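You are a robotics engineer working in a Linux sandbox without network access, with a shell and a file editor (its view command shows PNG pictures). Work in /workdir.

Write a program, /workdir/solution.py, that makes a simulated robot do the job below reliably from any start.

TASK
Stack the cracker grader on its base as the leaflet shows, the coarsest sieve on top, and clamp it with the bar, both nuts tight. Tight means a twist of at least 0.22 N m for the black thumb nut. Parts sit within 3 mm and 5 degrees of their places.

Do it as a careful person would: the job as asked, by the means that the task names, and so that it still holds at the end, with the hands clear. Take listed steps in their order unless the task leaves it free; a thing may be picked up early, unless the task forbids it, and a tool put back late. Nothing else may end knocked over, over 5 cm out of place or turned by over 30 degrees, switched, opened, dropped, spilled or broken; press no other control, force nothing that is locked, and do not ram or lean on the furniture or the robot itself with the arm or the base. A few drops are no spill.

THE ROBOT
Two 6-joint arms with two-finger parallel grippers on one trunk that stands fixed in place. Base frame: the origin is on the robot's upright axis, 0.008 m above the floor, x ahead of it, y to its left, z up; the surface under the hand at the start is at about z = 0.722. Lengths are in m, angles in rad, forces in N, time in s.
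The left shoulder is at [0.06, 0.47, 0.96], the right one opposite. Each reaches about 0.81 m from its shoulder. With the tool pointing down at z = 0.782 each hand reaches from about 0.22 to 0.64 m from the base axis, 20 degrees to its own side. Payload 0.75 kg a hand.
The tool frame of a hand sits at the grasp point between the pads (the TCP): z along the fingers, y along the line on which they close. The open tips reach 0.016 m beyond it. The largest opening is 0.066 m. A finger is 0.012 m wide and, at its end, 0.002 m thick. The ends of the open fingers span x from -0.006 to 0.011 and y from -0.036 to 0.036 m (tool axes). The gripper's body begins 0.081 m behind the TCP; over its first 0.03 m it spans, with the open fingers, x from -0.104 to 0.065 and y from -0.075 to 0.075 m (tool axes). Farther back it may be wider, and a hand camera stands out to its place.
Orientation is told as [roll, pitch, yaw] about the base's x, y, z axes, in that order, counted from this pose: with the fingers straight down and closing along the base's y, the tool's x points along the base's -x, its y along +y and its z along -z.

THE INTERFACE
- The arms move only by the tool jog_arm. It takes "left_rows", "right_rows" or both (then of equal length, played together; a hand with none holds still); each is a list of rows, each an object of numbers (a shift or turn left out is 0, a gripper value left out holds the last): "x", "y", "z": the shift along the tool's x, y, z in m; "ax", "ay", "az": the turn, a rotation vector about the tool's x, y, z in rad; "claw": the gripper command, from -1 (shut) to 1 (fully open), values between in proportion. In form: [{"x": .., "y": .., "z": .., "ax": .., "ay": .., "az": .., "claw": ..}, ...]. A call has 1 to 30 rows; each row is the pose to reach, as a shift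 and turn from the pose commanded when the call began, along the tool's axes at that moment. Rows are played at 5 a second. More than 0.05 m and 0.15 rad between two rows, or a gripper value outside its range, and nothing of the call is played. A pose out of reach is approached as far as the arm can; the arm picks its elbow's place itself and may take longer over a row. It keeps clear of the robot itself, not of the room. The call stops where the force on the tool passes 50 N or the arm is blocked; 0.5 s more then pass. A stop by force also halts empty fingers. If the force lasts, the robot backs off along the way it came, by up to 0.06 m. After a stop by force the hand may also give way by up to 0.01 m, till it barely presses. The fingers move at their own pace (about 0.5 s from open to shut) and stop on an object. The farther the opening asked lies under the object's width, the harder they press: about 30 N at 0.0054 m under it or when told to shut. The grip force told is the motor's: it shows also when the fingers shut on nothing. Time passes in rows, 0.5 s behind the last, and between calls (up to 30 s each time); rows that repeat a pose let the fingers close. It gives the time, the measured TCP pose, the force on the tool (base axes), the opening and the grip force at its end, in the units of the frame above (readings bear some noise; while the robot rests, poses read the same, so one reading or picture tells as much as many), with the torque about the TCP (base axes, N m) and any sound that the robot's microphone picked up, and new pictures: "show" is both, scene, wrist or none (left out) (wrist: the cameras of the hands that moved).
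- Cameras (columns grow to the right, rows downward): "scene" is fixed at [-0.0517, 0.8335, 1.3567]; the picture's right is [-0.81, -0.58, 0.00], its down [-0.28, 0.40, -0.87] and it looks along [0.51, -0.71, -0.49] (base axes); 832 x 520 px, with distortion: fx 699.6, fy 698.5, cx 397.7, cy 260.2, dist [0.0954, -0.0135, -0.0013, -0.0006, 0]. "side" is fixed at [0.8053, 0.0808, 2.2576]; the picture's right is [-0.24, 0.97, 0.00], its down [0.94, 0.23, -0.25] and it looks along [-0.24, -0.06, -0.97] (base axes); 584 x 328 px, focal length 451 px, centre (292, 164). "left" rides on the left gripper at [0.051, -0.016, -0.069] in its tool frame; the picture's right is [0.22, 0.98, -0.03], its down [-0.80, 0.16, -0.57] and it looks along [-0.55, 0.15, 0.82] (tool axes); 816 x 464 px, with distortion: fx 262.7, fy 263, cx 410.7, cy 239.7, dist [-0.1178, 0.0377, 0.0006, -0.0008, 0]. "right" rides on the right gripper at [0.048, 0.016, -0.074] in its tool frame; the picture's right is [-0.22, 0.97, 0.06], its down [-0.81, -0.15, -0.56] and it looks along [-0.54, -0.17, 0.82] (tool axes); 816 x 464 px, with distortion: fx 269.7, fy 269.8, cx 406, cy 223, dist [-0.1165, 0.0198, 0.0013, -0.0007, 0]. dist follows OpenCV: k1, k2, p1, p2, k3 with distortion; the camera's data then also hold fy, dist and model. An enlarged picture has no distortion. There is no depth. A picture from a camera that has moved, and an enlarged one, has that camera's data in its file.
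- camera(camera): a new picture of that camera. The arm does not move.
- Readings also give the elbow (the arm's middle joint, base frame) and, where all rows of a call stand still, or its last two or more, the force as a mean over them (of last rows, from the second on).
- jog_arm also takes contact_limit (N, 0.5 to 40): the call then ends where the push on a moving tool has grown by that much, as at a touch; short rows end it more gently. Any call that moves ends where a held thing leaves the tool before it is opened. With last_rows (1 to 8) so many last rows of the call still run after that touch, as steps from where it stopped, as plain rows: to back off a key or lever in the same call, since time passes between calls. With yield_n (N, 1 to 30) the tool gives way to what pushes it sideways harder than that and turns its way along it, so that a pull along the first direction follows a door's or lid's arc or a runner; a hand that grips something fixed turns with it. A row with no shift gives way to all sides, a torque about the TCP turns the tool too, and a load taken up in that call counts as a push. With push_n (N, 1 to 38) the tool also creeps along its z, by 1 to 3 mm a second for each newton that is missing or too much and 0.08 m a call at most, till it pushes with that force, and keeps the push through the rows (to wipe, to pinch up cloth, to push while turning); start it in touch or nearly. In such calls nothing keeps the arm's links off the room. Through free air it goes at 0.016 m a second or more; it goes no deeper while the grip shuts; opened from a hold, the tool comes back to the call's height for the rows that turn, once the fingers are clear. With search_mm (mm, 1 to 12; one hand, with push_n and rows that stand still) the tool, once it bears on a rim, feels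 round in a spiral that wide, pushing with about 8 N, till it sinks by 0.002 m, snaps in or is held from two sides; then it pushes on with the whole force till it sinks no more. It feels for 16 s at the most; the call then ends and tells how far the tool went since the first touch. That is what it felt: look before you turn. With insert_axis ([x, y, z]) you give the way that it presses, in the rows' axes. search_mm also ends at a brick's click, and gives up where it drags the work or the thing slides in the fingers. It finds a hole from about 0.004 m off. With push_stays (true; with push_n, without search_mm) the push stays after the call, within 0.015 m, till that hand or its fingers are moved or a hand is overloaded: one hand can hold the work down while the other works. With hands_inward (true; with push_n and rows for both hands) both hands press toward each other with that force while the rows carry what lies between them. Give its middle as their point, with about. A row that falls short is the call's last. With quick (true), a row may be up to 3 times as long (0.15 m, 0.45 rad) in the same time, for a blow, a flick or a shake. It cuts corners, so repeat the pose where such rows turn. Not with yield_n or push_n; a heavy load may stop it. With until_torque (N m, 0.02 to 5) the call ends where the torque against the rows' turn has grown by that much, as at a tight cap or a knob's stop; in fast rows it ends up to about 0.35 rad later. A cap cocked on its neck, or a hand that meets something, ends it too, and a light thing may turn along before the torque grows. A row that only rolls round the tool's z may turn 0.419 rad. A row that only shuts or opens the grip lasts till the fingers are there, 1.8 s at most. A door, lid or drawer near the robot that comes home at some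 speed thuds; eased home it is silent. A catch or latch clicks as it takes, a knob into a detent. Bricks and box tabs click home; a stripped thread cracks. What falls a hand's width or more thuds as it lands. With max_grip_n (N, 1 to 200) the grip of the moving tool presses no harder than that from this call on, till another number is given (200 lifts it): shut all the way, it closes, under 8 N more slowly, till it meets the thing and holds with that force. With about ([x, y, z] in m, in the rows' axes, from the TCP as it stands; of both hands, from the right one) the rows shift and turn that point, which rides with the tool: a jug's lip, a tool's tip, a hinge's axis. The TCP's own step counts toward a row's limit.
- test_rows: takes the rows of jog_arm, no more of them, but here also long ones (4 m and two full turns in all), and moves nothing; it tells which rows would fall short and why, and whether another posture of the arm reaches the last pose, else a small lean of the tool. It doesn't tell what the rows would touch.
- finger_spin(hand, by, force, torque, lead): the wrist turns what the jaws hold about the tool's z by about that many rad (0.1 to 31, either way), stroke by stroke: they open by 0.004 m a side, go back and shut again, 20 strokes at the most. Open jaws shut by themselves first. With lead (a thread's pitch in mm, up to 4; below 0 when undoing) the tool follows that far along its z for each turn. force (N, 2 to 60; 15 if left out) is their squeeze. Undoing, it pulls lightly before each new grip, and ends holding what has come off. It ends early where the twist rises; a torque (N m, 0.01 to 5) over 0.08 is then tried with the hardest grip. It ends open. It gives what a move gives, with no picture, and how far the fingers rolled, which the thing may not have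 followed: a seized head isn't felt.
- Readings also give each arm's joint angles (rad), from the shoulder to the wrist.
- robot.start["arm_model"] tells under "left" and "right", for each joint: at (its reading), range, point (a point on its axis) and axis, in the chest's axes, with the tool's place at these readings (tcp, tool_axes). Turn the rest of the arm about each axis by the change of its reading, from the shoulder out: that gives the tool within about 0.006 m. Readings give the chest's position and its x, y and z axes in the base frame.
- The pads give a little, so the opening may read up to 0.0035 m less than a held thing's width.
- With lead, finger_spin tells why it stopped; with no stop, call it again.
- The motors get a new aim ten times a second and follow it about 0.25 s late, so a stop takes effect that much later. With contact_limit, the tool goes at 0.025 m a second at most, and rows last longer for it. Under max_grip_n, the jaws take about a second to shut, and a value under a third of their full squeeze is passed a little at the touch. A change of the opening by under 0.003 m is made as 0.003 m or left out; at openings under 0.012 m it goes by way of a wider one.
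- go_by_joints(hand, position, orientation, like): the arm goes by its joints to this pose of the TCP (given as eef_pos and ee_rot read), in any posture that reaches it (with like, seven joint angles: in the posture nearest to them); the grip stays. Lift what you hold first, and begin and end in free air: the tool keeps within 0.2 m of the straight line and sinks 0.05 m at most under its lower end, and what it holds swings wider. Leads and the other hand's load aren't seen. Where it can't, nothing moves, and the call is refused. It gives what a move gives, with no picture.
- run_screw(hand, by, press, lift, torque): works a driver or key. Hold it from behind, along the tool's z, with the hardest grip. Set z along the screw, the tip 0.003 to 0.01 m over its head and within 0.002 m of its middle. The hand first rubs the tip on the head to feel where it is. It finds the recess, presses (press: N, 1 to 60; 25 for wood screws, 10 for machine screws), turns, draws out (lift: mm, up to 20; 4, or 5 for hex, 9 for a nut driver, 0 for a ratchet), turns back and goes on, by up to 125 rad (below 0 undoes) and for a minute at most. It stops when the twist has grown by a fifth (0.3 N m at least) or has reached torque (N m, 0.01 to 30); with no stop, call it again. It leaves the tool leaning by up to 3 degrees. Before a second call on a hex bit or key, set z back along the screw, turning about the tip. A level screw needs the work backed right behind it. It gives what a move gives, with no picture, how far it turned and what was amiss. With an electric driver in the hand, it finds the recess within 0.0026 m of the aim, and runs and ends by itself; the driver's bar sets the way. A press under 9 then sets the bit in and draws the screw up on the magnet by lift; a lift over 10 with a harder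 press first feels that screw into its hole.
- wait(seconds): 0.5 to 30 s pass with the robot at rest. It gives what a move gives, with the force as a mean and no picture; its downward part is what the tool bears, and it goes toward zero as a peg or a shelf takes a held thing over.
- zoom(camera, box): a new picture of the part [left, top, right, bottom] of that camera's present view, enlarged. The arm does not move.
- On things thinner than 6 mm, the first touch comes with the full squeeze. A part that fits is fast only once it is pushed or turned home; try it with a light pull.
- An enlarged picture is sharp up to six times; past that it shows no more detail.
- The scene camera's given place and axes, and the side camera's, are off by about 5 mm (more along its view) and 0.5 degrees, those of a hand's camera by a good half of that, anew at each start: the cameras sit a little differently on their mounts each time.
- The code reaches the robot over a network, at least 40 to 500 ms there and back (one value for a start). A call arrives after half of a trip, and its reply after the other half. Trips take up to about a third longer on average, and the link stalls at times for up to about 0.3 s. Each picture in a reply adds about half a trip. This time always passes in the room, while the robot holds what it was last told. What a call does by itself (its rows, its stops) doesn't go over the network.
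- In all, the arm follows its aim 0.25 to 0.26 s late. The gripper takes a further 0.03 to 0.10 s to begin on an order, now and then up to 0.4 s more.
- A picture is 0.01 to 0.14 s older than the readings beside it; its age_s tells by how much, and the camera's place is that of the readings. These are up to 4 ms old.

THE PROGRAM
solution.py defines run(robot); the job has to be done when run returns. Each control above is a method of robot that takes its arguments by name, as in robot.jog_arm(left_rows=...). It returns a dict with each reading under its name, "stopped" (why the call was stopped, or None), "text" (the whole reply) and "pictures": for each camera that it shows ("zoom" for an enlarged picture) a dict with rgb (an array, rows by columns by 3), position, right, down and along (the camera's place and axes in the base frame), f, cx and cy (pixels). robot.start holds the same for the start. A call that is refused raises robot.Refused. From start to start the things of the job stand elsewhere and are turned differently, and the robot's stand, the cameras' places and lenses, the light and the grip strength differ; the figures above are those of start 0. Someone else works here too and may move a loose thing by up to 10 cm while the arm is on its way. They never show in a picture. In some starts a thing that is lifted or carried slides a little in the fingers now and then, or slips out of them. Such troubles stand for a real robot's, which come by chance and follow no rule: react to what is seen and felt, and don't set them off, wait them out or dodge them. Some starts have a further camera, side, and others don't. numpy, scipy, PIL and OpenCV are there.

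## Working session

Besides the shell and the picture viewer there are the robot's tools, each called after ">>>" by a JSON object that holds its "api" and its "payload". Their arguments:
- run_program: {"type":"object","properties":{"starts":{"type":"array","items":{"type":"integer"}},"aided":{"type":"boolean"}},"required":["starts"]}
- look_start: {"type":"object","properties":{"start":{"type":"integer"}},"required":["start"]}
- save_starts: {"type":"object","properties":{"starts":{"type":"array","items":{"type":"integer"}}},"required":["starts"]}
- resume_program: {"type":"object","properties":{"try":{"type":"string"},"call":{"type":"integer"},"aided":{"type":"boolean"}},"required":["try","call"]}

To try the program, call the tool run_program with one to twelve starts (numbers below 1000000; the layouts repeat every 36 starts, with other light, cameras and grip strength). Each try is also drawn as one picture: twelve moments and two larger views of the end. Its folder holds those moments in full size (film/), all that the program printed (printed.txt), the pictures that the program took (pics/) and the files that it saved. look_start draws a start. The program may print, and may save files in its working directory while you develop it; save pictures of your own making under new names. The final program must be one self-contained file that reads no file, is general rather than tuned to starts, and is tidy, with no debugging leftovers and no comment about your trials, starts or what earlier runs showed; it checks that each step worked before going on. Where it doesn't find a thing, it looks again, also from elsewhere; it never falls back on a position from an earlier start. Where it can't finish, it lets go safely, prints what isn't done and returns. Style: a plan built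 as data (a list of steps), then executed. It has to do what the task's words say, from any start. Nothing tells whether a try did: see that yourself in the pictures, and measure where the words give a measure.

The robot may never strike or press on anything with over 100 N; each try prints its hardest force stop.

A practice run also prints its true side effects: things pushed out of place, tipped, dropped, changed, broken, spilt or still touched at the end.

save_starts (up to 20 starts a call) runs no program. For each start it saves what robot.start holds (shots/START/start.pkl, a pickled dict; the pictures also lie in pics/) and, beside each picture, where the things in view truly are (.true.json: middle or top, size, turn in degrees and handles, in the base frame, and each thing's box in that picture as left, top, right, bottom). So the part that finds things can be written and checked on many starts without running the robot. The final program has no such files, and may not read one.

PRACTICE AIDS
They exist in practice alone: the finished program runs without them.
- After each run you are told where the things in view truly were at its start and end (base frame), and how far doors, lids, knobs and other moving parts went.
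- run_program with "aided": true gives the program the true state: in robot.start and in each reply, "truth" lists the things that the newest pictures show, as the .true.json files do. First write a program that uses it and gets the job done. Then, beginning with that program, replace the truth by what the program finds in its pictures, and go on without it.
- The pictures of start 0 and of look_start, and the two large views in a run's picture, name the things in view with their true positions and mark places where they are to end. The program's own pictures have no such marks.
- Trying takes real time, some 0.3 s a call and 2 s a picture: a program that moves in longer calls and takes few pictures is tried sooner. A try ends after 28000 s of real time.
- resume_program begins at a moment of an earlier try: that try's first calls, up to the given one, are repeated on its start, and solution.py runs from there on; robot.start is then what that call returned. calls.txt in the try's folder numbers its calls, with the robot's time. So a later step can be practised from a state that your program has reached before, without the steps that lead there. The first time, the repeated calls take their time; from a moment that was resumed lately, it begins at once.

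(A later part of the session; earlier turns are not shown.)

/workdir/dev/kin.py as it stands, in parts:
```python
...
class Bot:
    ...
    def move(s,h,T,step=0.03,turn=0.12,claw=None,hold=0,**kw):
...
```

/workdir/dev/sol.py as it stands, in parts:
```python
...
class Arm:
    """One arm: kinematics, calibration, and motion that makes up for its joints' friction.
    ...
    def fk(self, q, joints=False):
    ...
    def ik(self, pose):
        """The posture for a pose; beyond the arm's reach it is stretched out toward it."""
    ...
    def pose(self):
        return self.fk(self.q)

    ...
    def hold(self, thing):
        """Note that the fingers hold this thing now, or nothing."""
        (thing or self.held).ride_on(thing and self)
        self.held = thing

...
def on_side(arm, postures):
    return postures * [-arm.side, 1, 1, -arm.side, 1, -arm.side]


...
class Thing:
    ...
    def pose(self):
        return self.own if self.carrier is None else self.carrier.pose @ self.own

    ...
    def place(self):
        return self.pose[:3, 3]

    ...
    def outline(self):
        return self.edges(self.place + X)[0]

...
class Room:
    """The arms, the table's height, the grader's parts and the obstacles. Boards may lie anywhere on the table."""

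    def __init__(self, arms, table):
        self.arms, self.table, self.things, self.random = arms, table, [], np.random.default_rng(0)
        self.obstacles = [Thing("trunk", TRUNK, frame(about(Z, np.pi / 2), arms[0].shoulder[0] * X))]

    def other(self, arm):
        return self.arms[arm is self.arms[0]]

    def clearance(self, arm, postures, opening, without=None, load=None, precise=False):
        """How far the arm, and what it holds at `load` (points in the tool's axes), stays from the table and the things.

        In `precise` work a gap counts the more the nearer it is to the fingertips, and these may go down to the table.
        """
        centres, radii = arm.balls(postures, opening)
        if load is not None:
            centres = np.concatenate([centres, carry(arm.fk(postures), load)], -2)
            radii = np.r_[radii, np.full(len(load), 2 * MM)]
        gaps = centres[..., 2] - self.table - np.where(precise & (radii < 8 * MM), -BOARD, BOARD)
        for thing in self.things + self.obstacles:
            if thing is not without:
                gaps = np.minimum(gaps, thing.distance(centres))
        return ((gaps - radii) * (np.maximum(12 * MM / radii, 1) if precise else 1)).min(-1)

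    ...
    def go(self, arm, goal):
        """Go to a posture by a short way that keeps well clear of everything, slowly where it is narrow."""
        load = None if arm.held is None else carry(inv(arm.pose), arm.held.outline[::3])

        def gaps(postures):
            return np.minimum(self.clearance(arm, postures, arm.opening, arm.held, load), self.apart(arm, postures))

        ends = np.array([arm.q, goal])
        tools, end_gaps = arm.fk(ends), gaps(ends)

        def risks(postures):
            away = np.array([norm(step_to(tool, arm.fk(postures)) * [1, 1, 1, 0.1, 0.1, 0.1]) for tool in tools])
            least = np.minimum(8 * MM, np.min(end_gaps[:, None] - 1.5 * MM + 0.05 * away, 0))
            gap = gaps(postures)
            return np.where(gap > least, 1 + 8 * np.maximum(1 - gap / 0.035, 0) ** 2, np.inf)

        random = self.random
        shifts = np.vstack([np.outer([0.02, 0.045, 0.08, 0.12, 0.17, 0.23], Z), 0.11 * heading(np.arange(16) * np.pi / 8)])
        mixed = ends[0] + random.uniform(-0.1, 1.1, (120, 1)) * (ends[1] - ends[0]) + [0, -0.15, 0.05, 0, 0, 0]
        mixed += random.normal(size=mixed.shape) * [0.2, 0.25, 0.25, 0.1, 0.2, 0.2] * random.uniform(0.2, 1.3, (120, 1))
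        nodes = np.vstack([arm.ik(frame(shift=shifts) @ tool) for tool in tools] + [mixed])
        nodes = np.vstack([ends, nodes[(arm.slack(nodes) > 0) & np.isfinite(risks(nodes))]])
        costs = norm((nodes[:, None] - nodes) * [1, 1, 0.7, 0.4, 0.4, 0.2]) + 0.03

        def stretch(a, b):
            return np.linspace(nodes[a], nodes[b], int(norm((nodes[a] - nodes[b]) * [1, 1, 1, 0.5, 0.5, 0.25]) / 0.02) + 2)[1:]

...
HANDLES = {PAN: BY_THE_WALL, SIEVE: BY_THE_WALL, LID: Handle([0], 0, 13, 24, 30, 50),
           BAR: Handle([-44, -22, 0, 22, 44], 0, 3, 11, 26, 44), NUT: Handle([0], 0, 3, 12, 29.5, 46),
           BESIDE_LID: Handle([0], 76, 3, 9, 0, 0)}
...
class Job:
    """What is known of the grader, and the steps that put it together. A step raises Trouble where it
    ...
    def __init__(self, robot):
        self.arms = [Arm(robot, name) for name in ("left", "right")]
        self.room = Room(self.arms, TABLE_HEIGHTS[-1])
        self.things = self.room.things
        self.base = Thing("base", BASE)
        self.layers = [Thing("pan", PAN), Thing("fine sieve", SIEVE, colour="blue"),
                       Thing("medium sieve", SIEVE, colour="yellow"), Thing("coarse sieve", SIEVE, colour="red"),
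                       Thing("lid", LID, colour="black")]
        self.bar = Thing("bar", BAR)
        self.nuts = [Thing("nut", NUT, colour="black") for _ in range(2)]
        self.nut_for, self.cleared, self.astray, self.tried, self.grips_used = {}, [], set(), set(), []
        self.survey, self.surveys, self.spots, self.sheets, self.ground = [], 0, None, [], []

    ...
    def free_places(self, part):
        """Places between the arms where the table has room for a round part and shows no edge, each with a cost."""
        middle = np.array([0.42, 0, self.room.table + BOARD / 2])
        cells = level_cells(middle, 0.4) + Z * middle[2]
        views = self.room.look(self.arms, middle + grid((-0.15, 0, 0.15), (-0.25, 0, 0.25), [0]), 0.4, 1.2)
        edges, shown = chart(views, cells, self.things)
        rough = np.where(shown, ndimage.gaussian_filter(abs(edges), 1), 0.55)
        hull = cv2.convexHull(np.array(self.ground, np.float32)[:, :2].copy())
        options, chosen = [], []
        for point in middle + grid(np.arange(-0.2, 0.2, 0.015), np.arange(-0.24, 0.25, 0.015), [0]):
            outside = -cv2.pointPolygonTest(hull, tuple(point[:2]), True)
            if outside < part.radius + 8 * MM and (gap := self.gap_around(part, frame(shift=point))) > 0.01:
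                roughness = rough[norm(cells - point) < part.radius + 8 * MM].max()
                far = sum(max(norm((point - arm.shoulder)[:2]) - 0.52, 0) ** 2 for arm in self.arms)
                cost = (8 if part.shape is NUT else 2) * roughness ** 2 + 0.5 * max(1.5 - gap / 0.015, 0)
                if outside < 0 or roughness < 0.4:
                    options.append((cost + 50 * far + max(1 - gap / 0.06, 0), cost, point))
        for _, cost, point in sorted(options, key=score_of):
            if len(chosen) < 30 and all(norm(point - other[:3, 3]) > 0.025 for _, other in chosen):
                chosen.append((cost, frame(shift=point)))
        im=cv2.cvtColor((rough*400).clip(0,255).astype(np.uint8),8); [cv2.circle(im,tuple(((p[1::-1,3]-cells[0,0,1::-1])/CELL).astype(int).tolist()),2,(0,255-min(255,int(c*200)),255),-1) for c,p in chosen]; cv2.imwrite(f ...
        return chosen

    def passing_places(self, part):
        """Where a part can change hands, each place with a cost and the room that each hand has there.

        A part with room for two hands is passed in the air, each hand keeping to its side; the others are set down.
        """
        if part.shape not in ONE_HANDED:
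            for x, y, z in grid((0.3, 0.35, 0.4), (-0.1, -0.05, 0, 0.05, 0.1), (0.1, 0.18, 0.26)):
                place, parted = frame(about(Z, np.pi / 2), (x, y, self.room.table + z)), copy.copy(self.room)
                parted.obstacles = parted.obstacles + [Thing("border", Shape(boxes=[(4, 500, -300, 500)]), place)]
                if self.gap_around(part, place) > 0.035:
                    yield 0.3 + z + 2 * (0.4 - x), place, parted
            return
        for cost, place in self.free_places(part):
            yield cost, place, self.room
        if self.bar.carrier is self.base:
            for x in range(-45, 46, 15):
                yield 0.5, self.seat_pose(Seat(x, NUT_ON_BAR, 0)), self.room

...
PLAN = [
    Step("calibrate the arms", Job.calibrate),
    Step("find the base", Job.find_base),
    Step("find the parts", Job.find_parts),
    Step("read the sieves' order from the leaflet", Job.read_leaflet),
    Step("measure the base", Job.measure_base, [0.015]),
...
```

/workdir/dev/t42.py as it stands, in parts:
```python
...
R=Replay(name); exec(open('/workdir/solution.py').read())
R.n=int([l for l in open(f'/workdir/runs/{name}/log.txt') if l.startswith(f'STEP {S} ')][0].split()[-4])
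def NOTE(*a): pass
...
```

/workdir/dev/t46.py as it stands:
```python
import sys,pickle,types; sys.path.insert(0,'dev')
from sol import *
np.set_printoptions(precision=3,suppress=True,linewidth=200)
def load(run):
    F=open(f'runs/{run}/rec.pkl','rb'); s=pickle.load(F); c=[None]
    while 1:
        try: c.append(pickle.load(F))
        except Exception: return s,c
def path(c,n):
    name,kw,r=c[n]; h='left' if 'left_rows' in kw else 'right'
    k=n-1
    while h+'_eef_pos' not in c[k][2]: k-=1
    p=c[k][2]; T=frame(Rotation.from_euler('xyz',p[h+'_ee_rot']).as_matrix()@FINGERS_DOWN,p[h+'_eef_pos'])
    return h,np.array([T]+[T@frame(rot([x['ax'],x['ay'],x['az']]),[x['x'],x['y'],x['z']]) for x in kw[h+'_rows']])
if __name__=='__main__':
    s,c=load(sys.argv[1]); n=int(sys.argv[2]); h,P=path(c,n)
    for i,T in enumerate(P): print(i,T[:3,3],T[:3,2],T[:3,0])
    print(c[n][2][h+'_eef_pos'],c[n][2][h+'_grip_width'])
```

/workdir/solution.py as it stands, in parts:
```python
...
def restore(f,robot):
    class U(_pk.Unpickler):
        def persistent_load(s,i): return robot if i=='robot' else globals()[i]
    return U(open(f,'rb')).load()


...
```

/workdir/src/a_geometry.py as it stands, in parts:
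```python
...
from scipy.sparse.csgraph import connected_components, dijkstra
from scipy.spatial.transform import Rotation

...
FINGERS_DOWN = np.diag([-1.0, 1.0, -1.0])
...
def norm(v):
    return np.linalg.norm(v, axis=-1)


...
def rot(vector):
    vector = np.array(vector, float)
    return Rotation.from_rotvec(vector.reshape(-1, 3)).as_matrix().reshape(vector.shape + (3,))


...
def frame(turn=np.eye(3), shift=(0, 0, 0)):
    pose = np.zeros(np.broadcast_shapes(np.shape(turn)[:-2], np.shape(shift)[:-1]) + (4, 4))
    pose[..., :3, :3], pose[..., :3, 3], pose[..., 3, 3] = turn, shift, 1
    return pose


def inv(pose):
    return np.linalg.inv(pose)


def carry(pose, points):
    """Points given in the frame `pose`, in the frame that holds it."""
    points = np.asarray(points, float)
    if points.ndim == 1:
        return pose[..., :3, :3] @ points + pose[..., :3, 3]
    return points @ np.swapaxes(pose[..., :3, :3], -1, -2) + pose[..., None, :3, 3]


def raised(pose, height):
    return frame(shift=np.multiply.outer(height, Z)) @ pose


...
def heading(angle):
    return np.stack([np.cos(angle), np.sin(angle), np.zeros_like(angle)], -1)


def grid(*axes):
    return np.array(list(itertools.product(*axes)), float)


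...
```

```bash
cd /workdir && cat > dev/t47.py <<'EOF'
import sys,glob,os,re; sys.path.insert(0,'dev')
from t46 import *
np.set_printoptions(precision=0,suppress=True,linewidth=200)
N=0
for d in sorted(glob.glob('runs/0[2-4]*')):
    if not os.path.exists(d+'/log.txt') or not os.path.exists(d+'/rec.pkl'): continue
    log=open(d+'/log.txt').read(); N+='STEP 0' in log and 'STEP 5' in log
    ev=[int(m) for m in re.findall(r"\[call (\d+) jog_arm \['stopped.*held thing",log)]
    if not ev or 'STEP 0' not in log: continue
    s,c=load(d[5:])
    for n in ev:
        before=log[:log.index('[call %d '%n)]; name=re.findall(r' take (.*?) (?:left|right) effort',before)[-1]; step=re.findall(r'STEP (\d+)',before)[-1]
        shut=int(re.findall(r'(\d+) \d+ shut',before)[-1])
        h,P=path(c,n); tcp=np.array(c[n][2][h+'_eef_pos'])
        def tr(k):
            x=[t for t in c[k][2].get('truth') or [] if name in t['name'] and 'yaw' in t and 'mailer' not in t['name']]
            return min(x,key=lambda t:norm(np.array(t['centre'])-tcp)) if x else None
        a=[tr(k) for k in range(n,min(n+14,len(c))) if not isinstance(c[k][2],str)]; a0=a[0]; a=[x for x in a[3:] if x]
        print(d[5:],step,name,'calls since shut',n-shut,'t %.0f'%(c[n][2]['time']-c[shut][2]['time']),'tcp',tcp*1000,'then',a0 and (np.array(a0['centre'])*1000,a0['tilt']),'end',a and ((np.array(a[-1]['centre'])-tcp)*1000,a[-1]['tilt']))
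print(N)
EOF
python3 dev/t47.py | sed 's/array//g; s/  */ /g; s/\.//g'
```

```text
024_start194 6 fine sieve calls since shut 3 t 4 tcp [454 148 790] then (([502, 115, 746]), 0) end (([ 48, -33, -44]), 0)
028_start855 5 pan calls since shut 3 t 4 tcp [628 301 806] then (([649, 295, 747]), 0) end (([ 21, -6, -59]), 0)
028_start934 10 bar calls since shut 4 t 8 tcp [ 267 -176 794] then (([ 264, -155, 749]), 0) end (([ -3, 21, -45]), 0)
031_start1056 9 lid calls since shut 4 t 12 tcp [509 -73 872] then (([515, -88, 754]), 0) end (([ 6, -15, -118]), 0)
031_start1115 5 pan calls since shut 1 t 2 tcp [ 565 -319 798] then (([ 612, -352, 756]), 0) end (([ 47, -33, -41]), 0)
033_start1417 6 medium sieve calls since shut 1 t 2 tcp [ 502 -180 797] then (([ 517, -121, 753]), 0) end (([ 15, 59, -44]), 0)
033_start1417 9 lid calls since shut 3 t 4 tcp [436 441 808] then (([427, 447, 749]), 0) end (([ -9, 6, -59]), 0)
036_start1687 5 pan calls since shut 3 t 4 tcp [ 502 -173 833] then (([ 538, -180, 746]), 0) end (([ 36, -7, -87]), 0)
036_start1687 8 coarse sieve calls since shut 1 t 2 tcp [370 269 792] then (([322, 296, 746]), 0) end (([-48, 27, -46]), 0)
036_start1913 6 medium sieve calls since shut 1 t 2 tcp [438 -59 803] then (([496, -70, 756]), 0) end (([ 58, -11, -47]), 0)
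038_start2314 5 pan calls since shut 3 t 6 tcp [542 242 801] then (([592, 269, 752]), 0) end (([ 50, 27, -49]), 0)
038_start2388 10 bar calls since shut 4 t 12 tcp [ 442 -140 895] then (([ 370, -127, 746]), 180) end (([ -72, 13, -149]), 180)
038_start2388 10 bar calls since shut 47 t 71 tcp [342 71 975] then (([373, 79, 936]), 180) end (([ 31, 8, -39]), 180)
043_start3013 10 bar calls since shut 1 t 2 tcp [ 267 -231 776] then (([ 264, -195, 742]), 0) end (([ -3, 36, -34]), 0)
043_start3013 12 nut calls since shut 86 t 298 tcp [447 86 948] then (([421, 89, 938]), 0) end (([-26, 3, -10]), 0)
043_start3087 10 bar calls since shut 3 t 5 tcp [ 363 -209 811] then (([ 152, -215, 258]), 99) end (([-254, -203, -813]), 0)
043_start3310 7 fine sieve calls since shut 1 t 3 tcp [345 394 808] then (([304, 353, 761]), 0) end (([-41, -41, -47]), 0)
043_start3310 9 lid calls since shut 1 t 2 tcp [ 534 -261 803] then (([ 530, -260, 757]), 0) end (([ -4, 1, -46]), 0)
75
```

```bash
cd /workdir && cp dev/sol.py /tmp/sol_old.py && python3 - <<'EOF'
def sub(f,a,b):
    s=open(f).read(); assert s.count(a)==1,(f,a,s.count(a)); open(f,'w').write(s.replace(a,b))
sub('src/a_geometry.py','from scipy.spatial.transform','from scipy.spatial import ConvexHull\nfrom scipy.spatial.transform')
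sub('src/f_room.py','''    """The arms, the table's height, the grader's parts and the obstacles. Boards may lie anywhere on the table."""
''','''    """The arms, the table's height, the grader's parts and the obstacles. Boards may lie anywhere on the table.

    `ground` holds places where the table has been seen to bear something.
    """
''')
sub('src/f_room.py','''        self.arms, self.table, self.things, self.random = arms, table, [], np.random.default_rng(0)
''','''        self.arms, self.table, self.things, self.ground, self.random = arms, table, [], [], np.random.default_rng(0)
''')
sub('src/f_room.py','''    def clearance(self''','''    def overhang(self, points):
        """How far points lie beyond the known ground."""
        sides = ConvexHull(np.array(self.ground)[:, :2]).equations
        return np.maximum((points[..., :2] @ sides[:, :2].T + sides[:, 2]).max(-1), 0)

    def brink(self, points):
        """The danger that what falls at these points goes over the table's front edge."""
        return (self.overhang(points - 0.05 * X) / 0.05) ** 2

    def clearance(self''')
sub('src/f_room.py','''        """Go to a posture by a short way that keeps well clear of everything, slowly where it is narrow."""''',
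'''        """Go to a posture by a short way that keeps well clear of everything, and a load over the table;
        slowly where it is narrow."""''')
sub('src/f_room.py','''            gap = gaps(postures)
            return np.where(gap > least, 1 + 8 * np.maximum(1 - gap / 0.035, 0) ** 2, np.inf)
''','''            gap, brink = gaps(postures), self.brink(carry(arm.fk(postures), load.mean(0))) if arm.held else 0
            return np.where(gap > least, 1 + 8 * np.maximum(1 - gap / 0.035, 0) ** 2 + 4 * brink, np.inf)
''')
sub('src/f_room.py','''        shifts = np.vstack([np.outer([0.02, 0.045, 0.08, 0.12, 0.17, 0.23], Z), 0.11 * heading(np.arange(16) * np.pi / 8)])
''','''        shifts = np.vstack([grid((0, 0.06), [0], (0.02, 0.045, 0.08, 0.12, 0.17, 0.23)),
                            0.11 * heading(np.arange(16) * np.pi / 8)])
''')
f='src/k_job.py'
sub(f,'''self.survey, self.surveys, self.spots, self.sheets, self.ground = [], 0, None, [], []''','''self.survey, self.surveys, self.spots, self.sheets = [], 0, None, []''')
s=open(f).read().replace('self.ground','self.room.ground'); open(f,'w').write(s)
sub(f,'''        hull = cv2.convexHull(np.array(self.room.ground, np.float32)[:, :2].copy())
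''','')
sub(f,'''-cv2.pointPolygonTest(hull, tuple(point[:2]), True)''','''self.room.overhang(point)''')
sub(f,'''if outside < 0 or roughness''','''if not outside or roughness''')
sub(f,'''grid((0.3, 0.35, 0.4), (-0.1''','''grid((0.3, 0.35, 0.4, 0.45), (-0.1''')
sub(f,'''yield 0.3 + z + 2 * (0.4 - x), place, parted''','''yield 0.3 + z + 0.15 * self.room.brink(place[:3, 3]), place, parted''')
EOF
cp solution.py /tmp/h_old.py; dev/mk; cp solution.py /tmp/h_new.py
cat > dev/t48.py <<'EOF'
import sys,glob,importlib,pickle,types,io,contextlib,time; sys.path.insert(0,'/tmp')
import numpy as np
from scipy.spatial import ConvexHull
class Stop(Exception): pass
def trial(M,run,step):
    start=pickle.load(open(run+'/rec.pkl','rb')); robot=types.SimpleNamespace(start=start)
    job=M.restore(f'{run}/step{step}.pkl',robot); job.room.ground=job.ground=getattr(job,'ground',None) or job.room.ground; ways=[]
    def follow(arm,ps,*a,**k):
        if arm.held: ways.append((M.carry(arm.fk(np.array(ps)),arm.held.own[:3,3]),job.room.clearance(arm,np.array(ps),arm.opening,arm.held,M.carry(M.inv(arm.pose),arm.held.outline[::3]))))
        arm.read=ps[-1]-arm.offset
    def take(s,part,move):
        part.pose=move.start; g=part.carrier; move.arm.read=move.arm.ik(part.pose@move.grip)-move.arm.offset; move.arm.hold(part); move.arm.opening=M.HANDLES[part.shape].width*.001
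        if g in s.arms: g.held=None; g.read=M.on_side(g,M.REST)-g.offset
        else: move.arm.read=move.arm.ik(M.raised(move.arm.pose,.03))-move.arm.offset
    def stop(*a,**k): raise Stop
    M.Arm.follow=follow; M.Job.take=take; M.Job.check_hold=lambda *a:0; M.Arm.settle=lambda *a:0; M.Arm.glide=stop; M.Room.look=stop; M.LOG=lambda *a:0
    t=time.time()
    try: M.PLAN[step].action(job,*M.PLAN[step].arguments)
    except Stop: pass
    except M.Trouble as e: return str(e)[:30]
    if not ways: return '-'
    P=np.vstack([w[0] for w in ways]); G=np.concatenate([w[1] for w in ways]); x0=np.array(job.ground)[:,0].min()
    return 'n%3d k%d minx%4.0f near%3d maxz%4.0f narrow%3d %.0fs'%(len(P),len(ways),(P[:,0].min()-x0)*1000,(P[:,0]<x0+.02).sum(),(P[:,2].max()-job.room.table)*1000,(G<.015).sum(),time.time()-t)
A,B=importlib.import_module('h_old'),importlib.import_module('h_new')
for run in sorted(glob.glob('runs/043*')):
    for step in map(int,sys.argv[1:]): print(run[-4:],step,trial(A,run,step),'|',trial(B,run,step))
EOF
python3 dev/t48.py 10 8
```

```text
2606 10 n 64 k1 minx  48 near  0 maxz 246 narrow  0 2s | n 66 k1 minx  47 near  0 maxz 246 narrow  0 2s
2606 8 n 85 k1 minx 125 near  0 maxz 265 narrow  4 3s | n 85 k1 minx 125 near  0 maxz 265 narrow  4 4s
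2643 10 n 78 k1 minx   2 near 10 maxz 297 narrow  0 0s | n 79 k1 minx   3 near  6 maxz 297 narrow  0 1s
2643 8 n 61 k1 minx  76 near  0 maxz 210 narrow  3 1s | n 61 k1 minx  76 near  0 maxz 210 narrow  3 1s
3013 10 n 89 k1 minx   3 near  6 maxz 274 narrow  2 2s | n 89 k1 minx   4 near  5 maxz 262 narrow  2 3s
3013 8 n 92 k1 minx  72 near  0 maxz 323 narrow  7 1s | n 97 k1 minx  72 near  0 maxz 287 narrow  6 1s
3050 10 n 86 k1 minx   3 near  8 maxz 255 narrow  2 0s | n 84 k1 minx   4 near  5 maxz 255 narrow  0 0s
3050 8 n 81 k1 minx 111 near  0 maxz 272 narrow  4 1s | n 81 k1 minx 111 near  0 maxz 272 narrow  4 1s
3087 10 n 90 k2 minx -46 near 55 maxz 225 narrow  0 4s | n109 k2 minx   6 near  3 maxz 242 narrow  0 6s
3087 8 n 71 k1 minx  89 near  0 maxz 284 narrow  5 1s | n 65 k1 minx  91 near  0 maxz 218 narrow  8 1s
3124 10 n 71 k1 minx  19 near  1 maxz 260 narrow  0 4s | n 71 k1 minx  23 near  0 maxz 334 narrow  0 5s
3124 8 n100 k1 minx   4 near  4 maxz 406 narrow  5 2s | n 99 k1 minx   4 near  4 maxz 406 narrow  5 2s
3161 10 n 73 k1 minx  55 near  0 maxz 304 narrow  0 1s | n 67 k1 minx  68 near  0 maxz 304 narrow  0 1s
3161 8 n 76 k1 minx  67 near  0 maxz 370 narrow  7 2s | n 72 k1 minx  67 near  0 maxz 370 narrow  7 2s
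3198 10 n 77 k1 minx  25 near  0 maxz 234 narrow  0 3s | n 74 k1 minx  27 near  0 maxz 239 narrow  3 4s
3198 8 n 72 k1 minx 134 near  0 maxz 256 narrow  5 1s | n 72 k1 minx 134 near  0 maxz 256 narrow  5 1s
3235 10 n 48 k1 minx  68 near  0 maxz 217 narrow  2 0s | n 49 k1 minx  69 near  0 maxz 231 narrow  1 1s
3235 8 n 83 k1 minx -17 near 35 maxz 370 narrow 10 3s | n 89 k1 minx  34 near  0 maxz 370 narrow  7 3s
3272 10 n100 k1 minx   3 near  5 maxz 304 narrow  2 1s | n 92 k1 minx   3 near  6 maxz 304 narrow  0 1s
3272 8 n 86 k1 minx 124 near  0 maxz 288 narrow  4 1s | n 74 k1 minx 124 near  0 maxz 264 narrow  4 1s
3310 10 n118 k1 minx   4 near  6 maxz 249 narrow  1 4s | n121 k1 minx   4 near  6 maxz 290 narrow  0 4s
3310 8 n 93 k1 minx 196 near  0 maxz 320 narrow  6 1s | n 93 k1 minx 196 near  0 maxz 320 narrow  6 1s
3347 10 n 75 k1 minx  67 near  0 maxz 287 narrow  0 0s | n 75 k1 minx  68 near  0 maxz 287 narrow  0 0s
3347 8 n 70 k1 minx  94 near  0 maxz 348 narrow  3 1s | n 70 k1 minx  94 near  0 maxz 348 narrow  3 1s
```

```bash
cd /workdir && python3 - <<'EOF'
def sub(f,a,b):
    s=open(f).read(); assert s.count(a)==1,(f,a,s.count(a)); open(f,'w').write(s.replace(a,b))
sub('src/f_room.py','''    def brink(self, points):
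        """The danger that what falls at these points goes over the table's front edge."""
        return (self.overhang(points - 0.05 * X) / 0.05) ** 2
''','''    def peril(self, points):
        """How bad it is for a part to fall from these points: from near the table's front edge, or from high up."""
        return (self.overhang(points - 0.05 * X) / 0.05) ** 2 + ((points[..., 2] - self.table) / 0.35) ** 4
''')
sub('src/f_room.py','''gap, brink = gaps(postures), self.brink(''','''gap, peril = gaps(postures), self.peril(''')
sub('src/f_room.py','''4 * brink''','''4 * peril''')
sub('src/k_job.py','''self.room.brink''','''self.room.peril''')
EOF
dev/mk; cp solution.py /tmp/h_new.py; python3 dev/t48.py 6 8 9 | cut -c1-130
```

```text
2606 6 n 56 k1 minx 126 near  0 maxz 116 narrow  6 1s | n 56 k1 minx 126 near  0 maxz 116 narrow  6 1s
2606 8 n 85 k1 minx 125 near  0 maxz 265 narrow  4 3s | n 76 k1 minx 125 near  0 maxz 156 narrow  8 5s
2606 9 n 65 k1 minx  38 near  0 maxz 298 narrow  1 1s | n 63 k1 minx  37 near  0 maxz 208 narrow  4 2s
2643 6 n 62 k2 minx  99 near  0 maxz 228 narrow  2 10s | n 58 k2 minx  99 near  0 maxz 186 narrow  2 12s
2643 8 n 61 k1 minx  76 near  0 maxz 210 narrow  3 1s | n 57 k1 minx  73 near  0 maxz 185 narrow  3 1s
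2643 9 n 62 k1 minx 197 near  0 maxz 222 narrow  2 2s | n 62 k1 minx 197 near  0 maxz 222 narrow  2 3s
3013 6 n 84 k1 minx 197 near  0 maxz 313 narrow  6 1s | n 82 k1 minx 197 near  0 maxz 309 narrow  6 4s
3013 8 n 92 k1 minx  72 near  0 maxz 323 narrow  7 1s | n 98 k1 minx  70 near  0 maxz 287 narrow  6 3s
3013 9 n 72 k1 minx  32 near  0 maxz 240 narrow  2 1s | n 72 k1 minx 106 near  0 maxz 218 narrow  1 2s
3050 6 n 63 k1 minx 113 near  0 maxz 278 narrow  4 1s | n 59 k1 minx 113 near  0 maxz 278 narrow  4 2s
3050 8 n 81 k1 minx 111 near  0 maxz 272 narrow  4 1s | n 68 k1 minx 111 near  0 maxz 182 narrow  3 2s
3050 9 n 65 k1 minx 111 near  0 maxz 253 narrow  3 1s | n 63 k1 minx 111 near  0 maxz 249 narrow  3 2s
3087 6 n 60 k1 minx 132 near  0 maxz 209 narrow  6 0s | n 64 k1 minx 132 near  0 maxz 108 narrow  4 1s
3087 8 n 71 k1 minx  89 near  0 maxz 284 narrow  5 1s | n 65 k1 minx  91 near  0 maxz 218 narrow  8 1s
3087 9 n 52 k1 minx 177 near  0 maxz 244 narrow  3 1s | n 53 k1 minx 177 near  0 maxz 244 narrow  3 1s
3124 6 n 75 k1 minx  16 near  1 maxz 278 narrow 13 2s | n 87 k1 minx  16 near  1 maxz 252 narrow 11 6s
3124 8 n100 k1 minx   4 near  4 maxz 406 narrow  5 1s | n 86 k1 minx   4 near  4 maxz 255 narrow 10 5s
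3124 9 n 54 k1 minx 129 near  0 maxz 277 narrow  2 0s | n 51 k1 minx 129 near  0 maxz 277 narrow  2 1s
3161 6 n 65 k1 minx  25 near  0 maxz 226 narrow 10 2s | n 67 k1 minx  23 near  0 maxz 226 narrow 10 3s
3161 8 n 76 k1 minx  67 near  0 maxz 370 narrow  7 2s | n 71 k1 minx  67 near  0 maxz 370 narrow  7 4s
3161 9 n 83 k1 minx   7 near  4 maxz 310 narrow  1 1s | n 90 k1 minx  10 near  2 maxz 233 narrow  2 2s
3198 6 n 54 k1 minx 134 near  0 maxz 113 narrow  9 2s | n 54 k1 minx 134 near  0 maxz 113 narrow  9 2s
3198 8 n 72 k1 minx 134 near  0 maxz 256 narrow  5 1s | n 55 k1 minx 134 near  0 maxz 164 narrow  4 2s
3198 9 n 83 k1 minx 134 near  0 maxz 314 narrow  4 1s | n 84 k1 minx 134 near  0 maxz 242 narrow  3 2s
3235 6 n 62 k1 minx 119 near  0 maxz 121 narrow  6 1s | n 62 k1 minx 119 near  0 maxz 121 narrow  6 1s
3235 8 n 83 k1 minx -17 near 35 maxz 370 narrow 10 3s | n 91 k1 minx  34 near  0 maxz 231 narrow  5 5s
3235 9 n 78 k1 minx 118 near  0 maxz 257 narrow  1 1s | n 79 k1 minx 118 near  0 maxz 231 narrow  1 2s
3272 6 n 70 k1 minx  86 near  0 maxz  96 narrow  6 1s | n 70 k1 minx  87 near  0 maxz 115 narrow  9 1s
3272 8 n 86 k1 minx 124 near  0 maxz 288 narrow  4 1s | n 74 k1 minx 124 near  0 maxz 264 narrow  4 3s
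3272 9 n 57 k1 minx 125 near  0 maxz 263 narrow  1 1s | n 55 k1 minx 125 near  0 maxz 241 narrow  2 2s
3310 6 n 78 k1 minx 207 near  0 maxz 316 narrow  9 1s | n 75 k1 minx 149 near  0 maxz 216 narrow  8 3s
3310 8 n 93 k1 minx 196 near  0 maxz 320 narrow  6 1s | n 89 k1 minx 173 near  0 maxz 257 narrow  5 4s
3310 9 - | -
3347 6 n 32 k1 minx  93 near  0 maxz 210 narrow  6 1s | n 32 k1 minx  93 near  0 maxz 210 narrow  6 1s
3347 8 n 70 k1 minx  94 near  0 maxz 348 narrow  3 1s | n 59 k1 minx  94 near  0 maxz 227 narrow  5 3s
3347 9 n 83 k1 minx  24 near  0 maxz 241 narrow  1 1s | n 72 k1 minx  93 near  0 maxz 272 narrow  8 3s
```

```bash
cd /workdir && dev/lg 043_start3013 | sed -n '/^STEP 11/,/^STEP 13/p' | grep -v " rec \| near " | sed -E 's/ t0//g; s/ s1.029//' | awk '!/swing 0.00/' | cut -c1-150 | head -70
```

```text
STEP 11 start the first nut 463 739 cpu 187
 463 739 take nut right effort 1.89 lean 37
 469 750 around nut [0.1 0.7 -0.5 6.8 0.2 -1.9]
 470 752 shut 29.0
 483 784 gauge nut 0.96 base [-1.1 0.2 -0.2 -0.6] miss [1.1 -0.2 8.7 -5.9 9.7] TM(1 -1 7.1 t1)
 492 792 down [0.3 -0. 4.4]
 493 793 down [0.4 -0.1 4. ]
 494 794 down [0.2 0.4 4.3]
 495 795 down [0.2 0.5 4.3]
 496 795 down [0. 0.5 2.7]
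 497 796 down [-0.41 0.15 -0.32]
 499 796 gauge nut 0.96 base [0.4 -1.3 -0.2 11.1] miss [0.1 0.5 0.6 2.4 -1.6] TM(-1 0 0.1)
 500 802 wrench right sweep 50 lean 37 left 44.8
 501 805 swing 0.87 left 44.0 open 29.4 T 0.24 [-1. -0.5 1.1] Fz -4.4 T(441 83 946 y-51) T(459 -2 835 y102)
 503 811 swing 0.87 left 43.1 open 30.2 T 0.28 [-1.1 -0.3 -0.3] Fz 1.0 T(442 83 946 y-102) T(459 -1 835 y102)
 505 817 swing 0.87 left 42.2 open 30.1 T 0.28 [-1. -0.1 -1.9] Fz -0.7 T(443 84 946 y-152) T(460 -1 835 y101)
 507 820 creep [-0.12 0.85 0. ] drift [-0.06 0.42 0. ] sweep 50
 508 823 swing 0.52 left 41.7 open 29.5 T 0.13 [-0.4 -1.1 -0.5] Fz 0.3 T(442 84 946 y177) T(459 -1 835 y102)
 513 832 gauge nut 0.90 base [-0.6 0.3 -0. -3.2] miss [-0.1 -0.3 -0.2 6. -0.6] TM(1 0 0.1)
STEP 12 tighten the first nut 513 832 cpu 192
 526 856 around nut [0.5 0. 1.4 -5.4 -0.1 1.5]
 526 856 wrench left sweep 280 lean 0 left 40.8
 528 870 swing 4.89 left 35.9 open 30.1 T 0.07 [1.3 1.2 1.8] Fz 1.7 T(442 84 945 y-102) T(459 -1 835 y102)
 532 896 swing 4.89 left 31.0 open 30.2 T 0.11 [-1.6 0.8 -5.8] Fz 0.2 T(441 84 944 y-19) T(459 -1 835 y102)
 536 922 swing 4.89 left 26.1 open 29.5 T 0.09 [-0.3 1.5 -6.6] Fz -0.5 T(442 84 943 y88) T(459 0 835 y102)
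 541 950 swing 4.89 left 21.2 open 29.5 T 0.12 [-1.5 2.4 -7.2] Fz 4.0 T(441 86 942 y175) T(458 1 835 y102)
 545 976 swing 4.89 left 16.4 open 30.2 T 0.07 [0.2 2.7 -5.7] Fz 5.6 T(440 86 941 y-103) T(458 1 835 y102)
 549 1002 swing 4.89 left 11.5 open 30.2 T 0.06 [1. 2.7 -6. ] Fz -4.1 T(441 85 940 y-22) T(459 1 835 y102)
 553 1029 swing 4.89 left 6.6 open 29.5 T 0.06 [2.3 2.7 -5.5] Fz -0.5 T(442 86 939 y57) T(459 1 835 y101)
 [call 556 jog_arm ['stopped: stopped in row 27 (left hand): the held thing left the tool; the commanded pose is now the measured one', 'stopped in ro
Trouble at 'tighten the first nut': the left arm stopped: stopped in row 27 (left hand): the held thing left the tool; the commanded pose is now the m
 569 1077 base [440.6 2.9 727.8] [0.24 -0.06] 106.6 1.0289 T(446 6 835 y107) p(0.3 0.8|1 0) f(0.2 1.1|1 1) m(0.3 0.6|1 1) c(0.7 0.1|1 0) l(1.0 0.2|1 0
 575 1096 gauge nut 0.93 base [-0.1 0.26 -0.03 -0.82] miss [-0.6 0.1 1.2 0.5 0.1] TM(0 0 0.6)
 584 1118 around nut [-0.2 0.3 -1.1 -0.6 3.8 1.9]
 584 1118 wrench left sweep 280 lean 7 left 6.0
 585 1125 swing 1.97 left 4.0 open 30.1 T 0.07 [0.8 0.5 -2.8] Fz -0.5 T(421 89 938 y-142) T(446 6 835 y107)
 586 1126 swing 2.19 left 3.8 open 29.5 T 0.10 [0.9 0.1 -2.9] Fz 8.5 T(421 89 938 y-155) T(446 6 835 y107)
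 588 1129 swing 1.94 left 3.8 open 40.5 T -0.07 [0.8 0.1 -3.4] Fz 0.1 T(421 89 938 y-155) T(446 6 835 y107)
 589 1131 swing 2.19 left 3.8 open 40.5 T 0.06 [0.28 -0.05 0.84] Fz -5.0 T(421 89 938 y-155) T(446 6 835 y107)
 589 1131 twist 0.05
 590 1133 swing 2.42 left 3.6 open 29.4 T 0.04 [0.3 0.2 1. ] Fz 13.6 T(421 88 938 y-168) T(446 6 835 y107)
 591 1134 swing 2.64 left 3.3 open 29.4 T 0.05 [0.44 -0.03 0.78] Fz 8.6 T(421 88 938 y179) T(446 6 835 y107)
 592 1136 swing 2.86 left 3.1 open 29.4 T 0.09 [0.12 -0.26 0.94] Fz 14.0 T(421 88 938 y166) T(446 6 835 y107)
 593 1137 swing 3.09 left 2.9 open 29.4 T 0.11 [0.1 0.09 0.93] Fz 13.8 T(421 88 938 y153) T(446 6 835 y107)
 594 1138 swing 3.31 left 2.7 open 29.4 T 0.16 [0.15 0.22 0.91] Fz 12.9 T(421 88 938 y140) T(446 6 835 y107)
 595 1140 swing 3.54 left 2.4 open 29.4 T 0.18 [0.23 0.15 0.75] Fz 12.7 T(421 88 938 y127) T(446 6 835 y107)
 596 1141 swing 3.76 left 2.2 open 29.4 T 0.18 [0.1 -0.2 1. ] Fz 11.5 T(421 88 938 y115) T(446 6 835 y107)
 597 1142 swing 3.98 left 2.0 open 29.3 T 0.19 [0.07 0.32 0.77] Fz 12.9 T(421 88 938 y101) T(446 6 835 y107)
 598 1144 swing 4.21 left 1.8 open 29.3 T 0.18 [0.11 0.25 0.71] Fz 12.3 T(421 88 938 y88) T(446 6 835 y107)
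 599 1145 swing 4.43 left 1.5 open 29.3 T 0.19 [-0.1 0.01 0.65] Fz 11.3 T(421 88 938 y76) T(446 6 835 y107)
 600 1147 swing 4.66 left 1.3 open 29.3 T 0.14 [-0.01 0.03 0.57] Fz 10.1 T(421 88 937 y63) T(446 6 835 y107)
 601 1148 swing 4.88 left 1.1 open 29.3 T 0.10 [-0.02 0.27 0.81] Fz 10.9 T(421 88 937 y50) T(446 6 835 y107)
 605 1164 swing 0.22 left 0.9 open 29.0 T 0.14 [-0.8 1. -1.9] Fz 4.4 T(420 88 937 y38) T(446 6 835 y108)
 606 1165 swing 0.45 left 0.6 open 29.0 T 0.15 [-0.6 0.7 -1.7] Fz 5.1 T(420 88 937 y25) T(446 6 835 y108)
 607 1166 swing 0.67 left 0.4 open 29.0 T 0.09 [-0.3 0.8 -1.8] Fz 5.1 T(420 88 937 y13) T(446 6 835 y108)
 608 1168 swing 0.90 left 0.2 open 29.0 T 0.22 [-0.5 0.7 -1.6] Fz 4.4 T(420 88 937 y0) T(446 6 835 y108)
 609 1169 swing 1.12 left -0.0 open 29.0 T 0.39 [-0.5 0.8 -1.6] Fz 7.1 T(420 88 937 y-11) T(446 6 835 y108)
 611 1171 swing 0.87 left -0.0 open 40.0 T -0.22 [0.18 -0.66 -0.7 ] Fz 3.1 T(420 88 937 y-12) T(446 6 835 y108)
 612 1173 swing 1.12 left -0.0 open 40.0 T 0.17 [-0.9 0.6 1.5] Fz -5.3 T(420 88 937 y-12) T(446 6 835 y108)
 612 1173 twist 0.22
 613 1174 swing 1.28 left -0.2 open 29.0 T 0.60 [-0.89 0.07 0.99] Fz 12.6 T(420 88 937 y-19) T(446 6 835 y108)
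 615 1177 swing 1.03 left -0.2 open 40.0 T -0.11 [0.1 0.7 -1.5] Fz 0.0 T(420 88 937 y-19) T(446 6 835 y108)
 616 1179 swing 1.28 left -0.2 open 40.0 T 0.15 [-0.74 -0.72 0.67] Fz -5.6 T(420 88 937 y-19) T(446 6 835 y108)
 616 1179 twist 0.45
 625 1202 base [439.8 3.1 727.9] [0.21 -0.06] 106.9 1.0289 T(446 6 835 y108) p(0.5 0.5|1 0) f(0.5 0.9|0 1) m(0.6 0.4|0 0) c(1.0 -0.1|1 0) l(1.2 0.1|1 
 630 1218 gauge nut 0.94 base [-0.06 0.1 -0.1 0.23] miss [-0.13 -0.28 0.14 0.57 0.6 ] TM(1 -0 -0.4)
 630 1218 tightened 0.45 gap 0.14 left -0.2 T(420 88 937 y-19) T(446 6 835 y108)
STEP 13 start the second nut 630 1218 cpu 205
```

```bash
cd /workdir && cat > dev/t49.py <<'EOF'
import sys,glob,re,numpy as np
for d in sorted(glob.glob('runs/03[368]*')+glob.glob('runs/04[3-9]*')):
    try: log=open(d+'/log.txt').read()
    except: continue
    out=''
    for blk in log.split(' wrench ')[1:]:
        h=re.match(r'(\w+) sweep (\d+) lean (\d+)',blk)
        sw=[(float(m[0]),float(m[1]),float(m[2]),np.array(m[3].split(),float)) for m in re.findall(r'swing (\S+) left (\S+) open (\S+) T \S+ \[(.*?)\]',blk)]
        z=[s[3][2] for s in sw if s[2]<34 and 3.9<s[1]<22]; z0=[s[3][2] for s in sw if s[0]==0 and 3.9<s[1]<22]
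        if z and z0: out+=' | %s%s/%s z %.0f..%.0f back %.0f..%.0f'%(h[1][0],h[2],h[3],min(z),max(z),min(z0),max(z0))
    print(d[5:8],d[-4:],out)
EOF
python3 dev/t49.py; cat > dev/t50.py <<'EOF'
import sys; sys.path.insert(0,'dev')
from t46 import *
s,c=load(sys.argv[1]); h=sys.argv[2]; arm=Arm(types.SimpleNamespace(start=s),h)
np.set_printoptions(precision=1)
aim=None
for n in range(1,int(sys.argv[4])):
    name,kw,r=c[n]
    if name=='go_by_joints' and kw['hand']==h: aim=frame(Rotation.from_euler('xyz',kw['orientation']).as_matrix()@FINGERS_DOWN,kw['position'])
    if name=='jog_arm' and h+'_rows' in kw:
        P=np.array([aim@frame(rot([x['ax'],x['ay'],x['az']]),[x['x'],x['y'],x['z']]) for x in kw[h+'_rows']]); aim=P[-1]; arm.take(r)
        if n>=int(sys.argv[3]): print(n,len(P),'read',arm.read[:5]*1000,'lag',(arm.ik(aim)-arm.read)[:5]*1000,'z %.1f'%(r[h+'_eef_pos'][2]*1000),'aim q1',(arm.ik(P)[::4,1]*1000).astype(int))
EOF
python3 dev/t50.py 043_start3013 left 526 542
```

```text
033 1378  | l80/37 z -0..4 back -1..3 | r280/1 z -1..0 back -0..0
033 1417  | l120/22 z -1..1 back -1..2 | l280/1 z -0..0 back -0..1
033 1456  | l100/30 z -0..1 back -0..1 | r110/23 z -0..1 back -1..1
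033 1497  | l70/30 z -2..0 back -1..1 | r280/0 z -0..0 back -0..0
033 1536  | l100/30 z -2..1 back -1..1 | l280/0 z -1..0 back -1..1
033 1573 
033 1610  | l130/15 z -1..0 back -0..1 | r280/0 z -1..0 back -0..-0
033 1649  | l280/1 z -2..0 back -1..0 | r280/0 z -1..-0 back -0..0
036 1687  | l280/7 z -0..0 back -0..1 | l280/0 z -1..0 back -0..-0
036 1724  | l280/0 z -0..0 back -0..0 | l130/23 z -1..1 back -1..1
036 1761  | l280/0 z -0..0 back 0..0 | r280/0 z -1..0 back -0..0
036 1766  | r100/30 z -1..1 back -1..1 | r280/0 z -1..0 back -1..0
036 1803  | r280/8 z -1..1 back -1..1
036 1843  | l110/30 z -0..2 back -1..1 | r120/22 z -1..1 back -1..0
036 1876  | l70/43 z 0..1 back -1..1 | r280/0 z 0..1 back -1..0
036 1913  | l280/0 z -0..0 back -1..1 | l90/30 z -1..0 back -1..0
036 1972  | l280/0 z -1..0 back -1..0 | l100/37 z 0..1 back -1..0
038 2005  | l280/0 z -1..1 back -1..0 | r140/23 z -0..1 back -1..1
038 2045  | l280/1 z -1..0 back 0..0 | r280/1 z -1..0 back -0..1
038 2068  | l100/31 z -1..1 back -1..1 | r110/23 z -1..1 back -1..1
038 2091  | r280/7 z -1..1 back -0..0 | r280/0 z -1..0 back -1..0
038 2124  | l110/23 z -0..1 back -1..1 | r100/30 z -1..1 back -1..1
038 2161  | l280/0 z -1..0 back -1..0 | l100/30 z -1..1 back -1..1
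038 2202  | l280/1 z -0..0 back -0..0 | r110/30 z -1..1 back -1..1
038 2240  | l280/7 z -1..1 back -1..0 | r140/23 z -1..1 back -1..0
038 2277  | l280/0 z -0..1 back 0..1 | r100/30 z -0..2 back -1..1
038 2314  | l80/38 z -1..2 back -1..1 | r280/1 z -1..0 back -1..1
038 2351  | l100/37 z -0..1 back -1..1 | r110/23 z -0..1 back -1..0
038 2388 
043 2606  | l280/0 z -0..0 back -0..1 | l280/0 z -1..-0 back -0..0
043 2643  | l120/30 z -1..1 back -1..0 | l280/0 z -1..0 back -1..0
043 3013  | l280/0 z -7..-6 back -7..-5 | r140/23 z -1..2 back -2..2
043 3050  | l140/22 z -0..1 back -1..1 | r280/0 z -0..0 back -0..0
043 3087 
043 3124  | l280/0 z -0..1 back -0..1 | l90/30 z -1..1 back -1..1
043 3161  | l280/0 z -0..0 back -0..0 | r280/1 z -1..0 back -0..0
043 3198  | l100/30 z -2..2 back -2..2 | l280/0 z -1..0 back -1..0
043 3235  | l280/7 z -1..0 back -1..0 | l280/0 z -1..1 back 0..1
043 3272  | l280/0 z -1..-0 back -0..-0 | l130/23 z -0..1 back -0..1
043 3310  | l140/15 z -1..1 back -0..0 | l280/1 z -0..1 back -0..1
043 3347  | l280/0 z -2..1 back -1..1 | r120/23 z -1..1 back -1..0
526 1 read [-783.8  903.3  627.5  -12.  1608.5] lag [ -5.  -66.8 -44.4  -0.1  18.3] z 961.8 aim q1 [836]
527 30 read [-785.9  942.4  556.9   -9.2 1651.6] lag [ -1.1 -21.3 -31.7  -1.5  13.8] z 961.7 aim q1 [836 885 890 896 905 912 918 920]
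528 27 read [-792.1  907.9  621.2   -4.4 1609.5] lag [ -1.8 -57.6 -25.8  -6.2  21.1] z 961.2 aim q1 [921 921 878 872 864 857 852]
529 30 read [-776.9  949.5  570.9  -18.2 1641. ] lag [  4.6 -68.9 -30.9  -3.3  14.5] z 953.7 aim q1 [850 896 904 911 916 919 921 881]
530 28 read [-787.7  915.   635.   -17.4 1611.5] lag [  1.7 -72.  -26.2  -4.1  13.1] z 953.3 aim q1 [880 876 871 865 859 850 845]
531 30 read [-788.   954.3  564.3   -6.5 1639. ] lag [  0.9 -33.6 -35.   -4.2  20. ] z 953.0 aim q1 [842 885 889 896 905 912 917 920]
532 27 read [-794.9  920.2  627.7   -8.4 1610. ] lag [  0.9 -70.1 -28.7  -2.3  13.3] z 952.6 aim q1 [921 921 878 871 864 857 852]
533 30 read [-775.9  948.7  576.9  -10.1 1631.5] lag [  4.1 -69.  -31.9  -0.6  16.2] z 952.3 aim q1 [850 896 904 912 916 919 921 880]
534 27 read [-782.5  918.9  633.1   -8.2 1605.4] lag [ -3.5 -76.  -20.8  -2.4  12. ] z 951.7 aim q1 [878 874 869 863 857 849 844]
535 30 read [-788.   954.8  568.8   -4.9 1640.5] lag [  0.9 -34.4 -34.5  -5.8  13.5] z 951.4 aim q1 [842 885 889 896 904 911 917 920]
536 27 read [-792.7  920.2  633.8   -7.2 1602.1] lag [ -1.3 -70.2 -29.5  -3.5  15.8] z 950.8 aim q1 [920 920 878 871 864 857 852]
537 30 read [-774.3  945.2  587.   -19.2 1625.8] lag [  2.  -65.4 -37.5  -2.3  16.8] z 951.2 aim q1 [849 896 903 910 915 918 920 880]
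538 28 read [-785.7  909.6  655.3  -18.1 1592.5] lag [ -0.4 -66.9 -37.8  -3.5  19.5] z 950.1 aim q1 [879 875 870 864 859 850 845]
540 30 read [-786.   953.8  576.6   -5.  1635.8] lag [ -0.2 -36.9 -33.7  -5.6  15.3] z 949.6 aim q1 [842 882 887 893 902 909 913 916]
541 28 read [-793.8  918.8  641.6   -4.6 1603.3] lag [  0.3 -71.5 -30.7  -6.1  13.7] z 949.2 aim q1 [917 917 876 871 863 856 850]
```

```bash
cd /workdir && cat > dev/t51.py <<'EOF'
import sys,glob,pickle,types; sys.path.insert(0,'/tmp')
import numpy as np, h_old as M
for run in sorted(glob.glob('runs/03[68]*')+glob.glob('runs/043*')):
    L=[]
    for f in glob.glob(run+'/step*.pkl'):
        try: L+=[a.lag_change for a in M.restore(f,None).arms]
        except Exception as e: pass
    if L: L=np.array(L)*1000; print(run[-4:],L.min((0,1)).round().astype(int),L.max((0,1)).round().astype(int))
EOF
python3 dev/t51.py
```

```text
1687 [ -8 -25 -29   0  -9  -9] [ 9 14  2 20 14  7]
1724 [ -6 -19 -25  -1  -5 -13] [ 2 -5  1 16 15  6]
1761 [ -3 -21 -13  -4  -6 -10] [ 5 -6  5 14 11  6]
1766 [ -3 -20 -19  -3  -4  -9] [ 1 -4  0 14 10  4]
1803 [ -4 -23 -17  -2  -5  -8] [ 5 -5  4 11  7  5]
1843 [ -3 -21 -21  -4  -5  -9] [ 4 -8  4 14  7  5]
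1876 [ -5 -22 -13  -4  -8  -9] [ 2 -7  4 14  6  4]
1913 [ -4 -30 -14 -14 -18 -20] [  7 -10  27  13   6   9]
1972 [ -3 -20 -17  -1  -6  -9] [ 4 -5  2 17 10  8]
2005 [ -3 -26 -13  -1 -10 -11] [ 5 -7  5 15  6  9]
2045 [ -3 -21 -18  -2  -6  -9] [ 6 -6  0 12 11  9]
2068 [ -3 -21 -23  -6  -4  -9] [ 3 -5  0 14 13  6]
2091 [ -4 -21 -20  -2  -6  -7] [ 4 -4  5 14 11  7]
2124 [ -4 -25 -13  -3  -8  -8] [ 4 -9  6 19  6  6]
2161 [ -3 -26 -15  -4  -6  -8] [ 5 -3  4 12 11  6]
2202 [ -2 -20 -23  -3  -5  -8] [ 4 -5  0 13 14  5]
2240 [ -5 -22 -17   1 -10  -8] [ 2 -5  2 15  7  3]
2277 [ -4 -24 -24  -2  -5  -9] [ 5 -7  7 15 12  9]
2314 [ -4 -23 -30   1  -9  -9] [10 12  5 18 24  9]
2351 [ -6 -23 -14  -7 -10  -9] [ 4 -9  3 15  9  6]
2388 [ -3 -21 -15   0  -4  -6] [ 2 -8 -1 14  6  6]
2606 [ -3 -18 -20  -3  -6 -11] [ 4 -6  0 14 10 10]
2643 [ -6 -19 -18  -1  -4 -11] [ 3 -4  4 22 11  5]
3013 [ -5 -30 -21 -16  -6 -12] [10 -7  5 18 12  6]
3050 [ -1 -21 -21  -3  -5  -5] [ 3 -8 -3 16 11  3]
3087 [ -3 -23 -20  -1  -7 -10] [ 6 -7  0 10 11  5]
3124 [ -4 -18 -15  -3  -4  -9] [ 4 -5  1 14  7  5]
3161 [ -5 -18 -15  -2  -4  -6] [ 5 -8  0 13  7  3]
3198 [ -5 -23 -19  -4  -7  -8] [ 2 -6 -1 14  6  4]
3235 [ -6 -24 -22  -6  -9  -8] [ 5 -6  8 15 10  9]
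3272 [ -4 -20 -12  -4  -2  -8] [ 5 -4 -1 14  9  7]
3310 [ -5 -30 -16 -11  -6 -11] [15  2 14 13 13 12]
3347 [ -2 -19 -15  -4  -3  -8] [ 3 -7  1 14  8  4]
```

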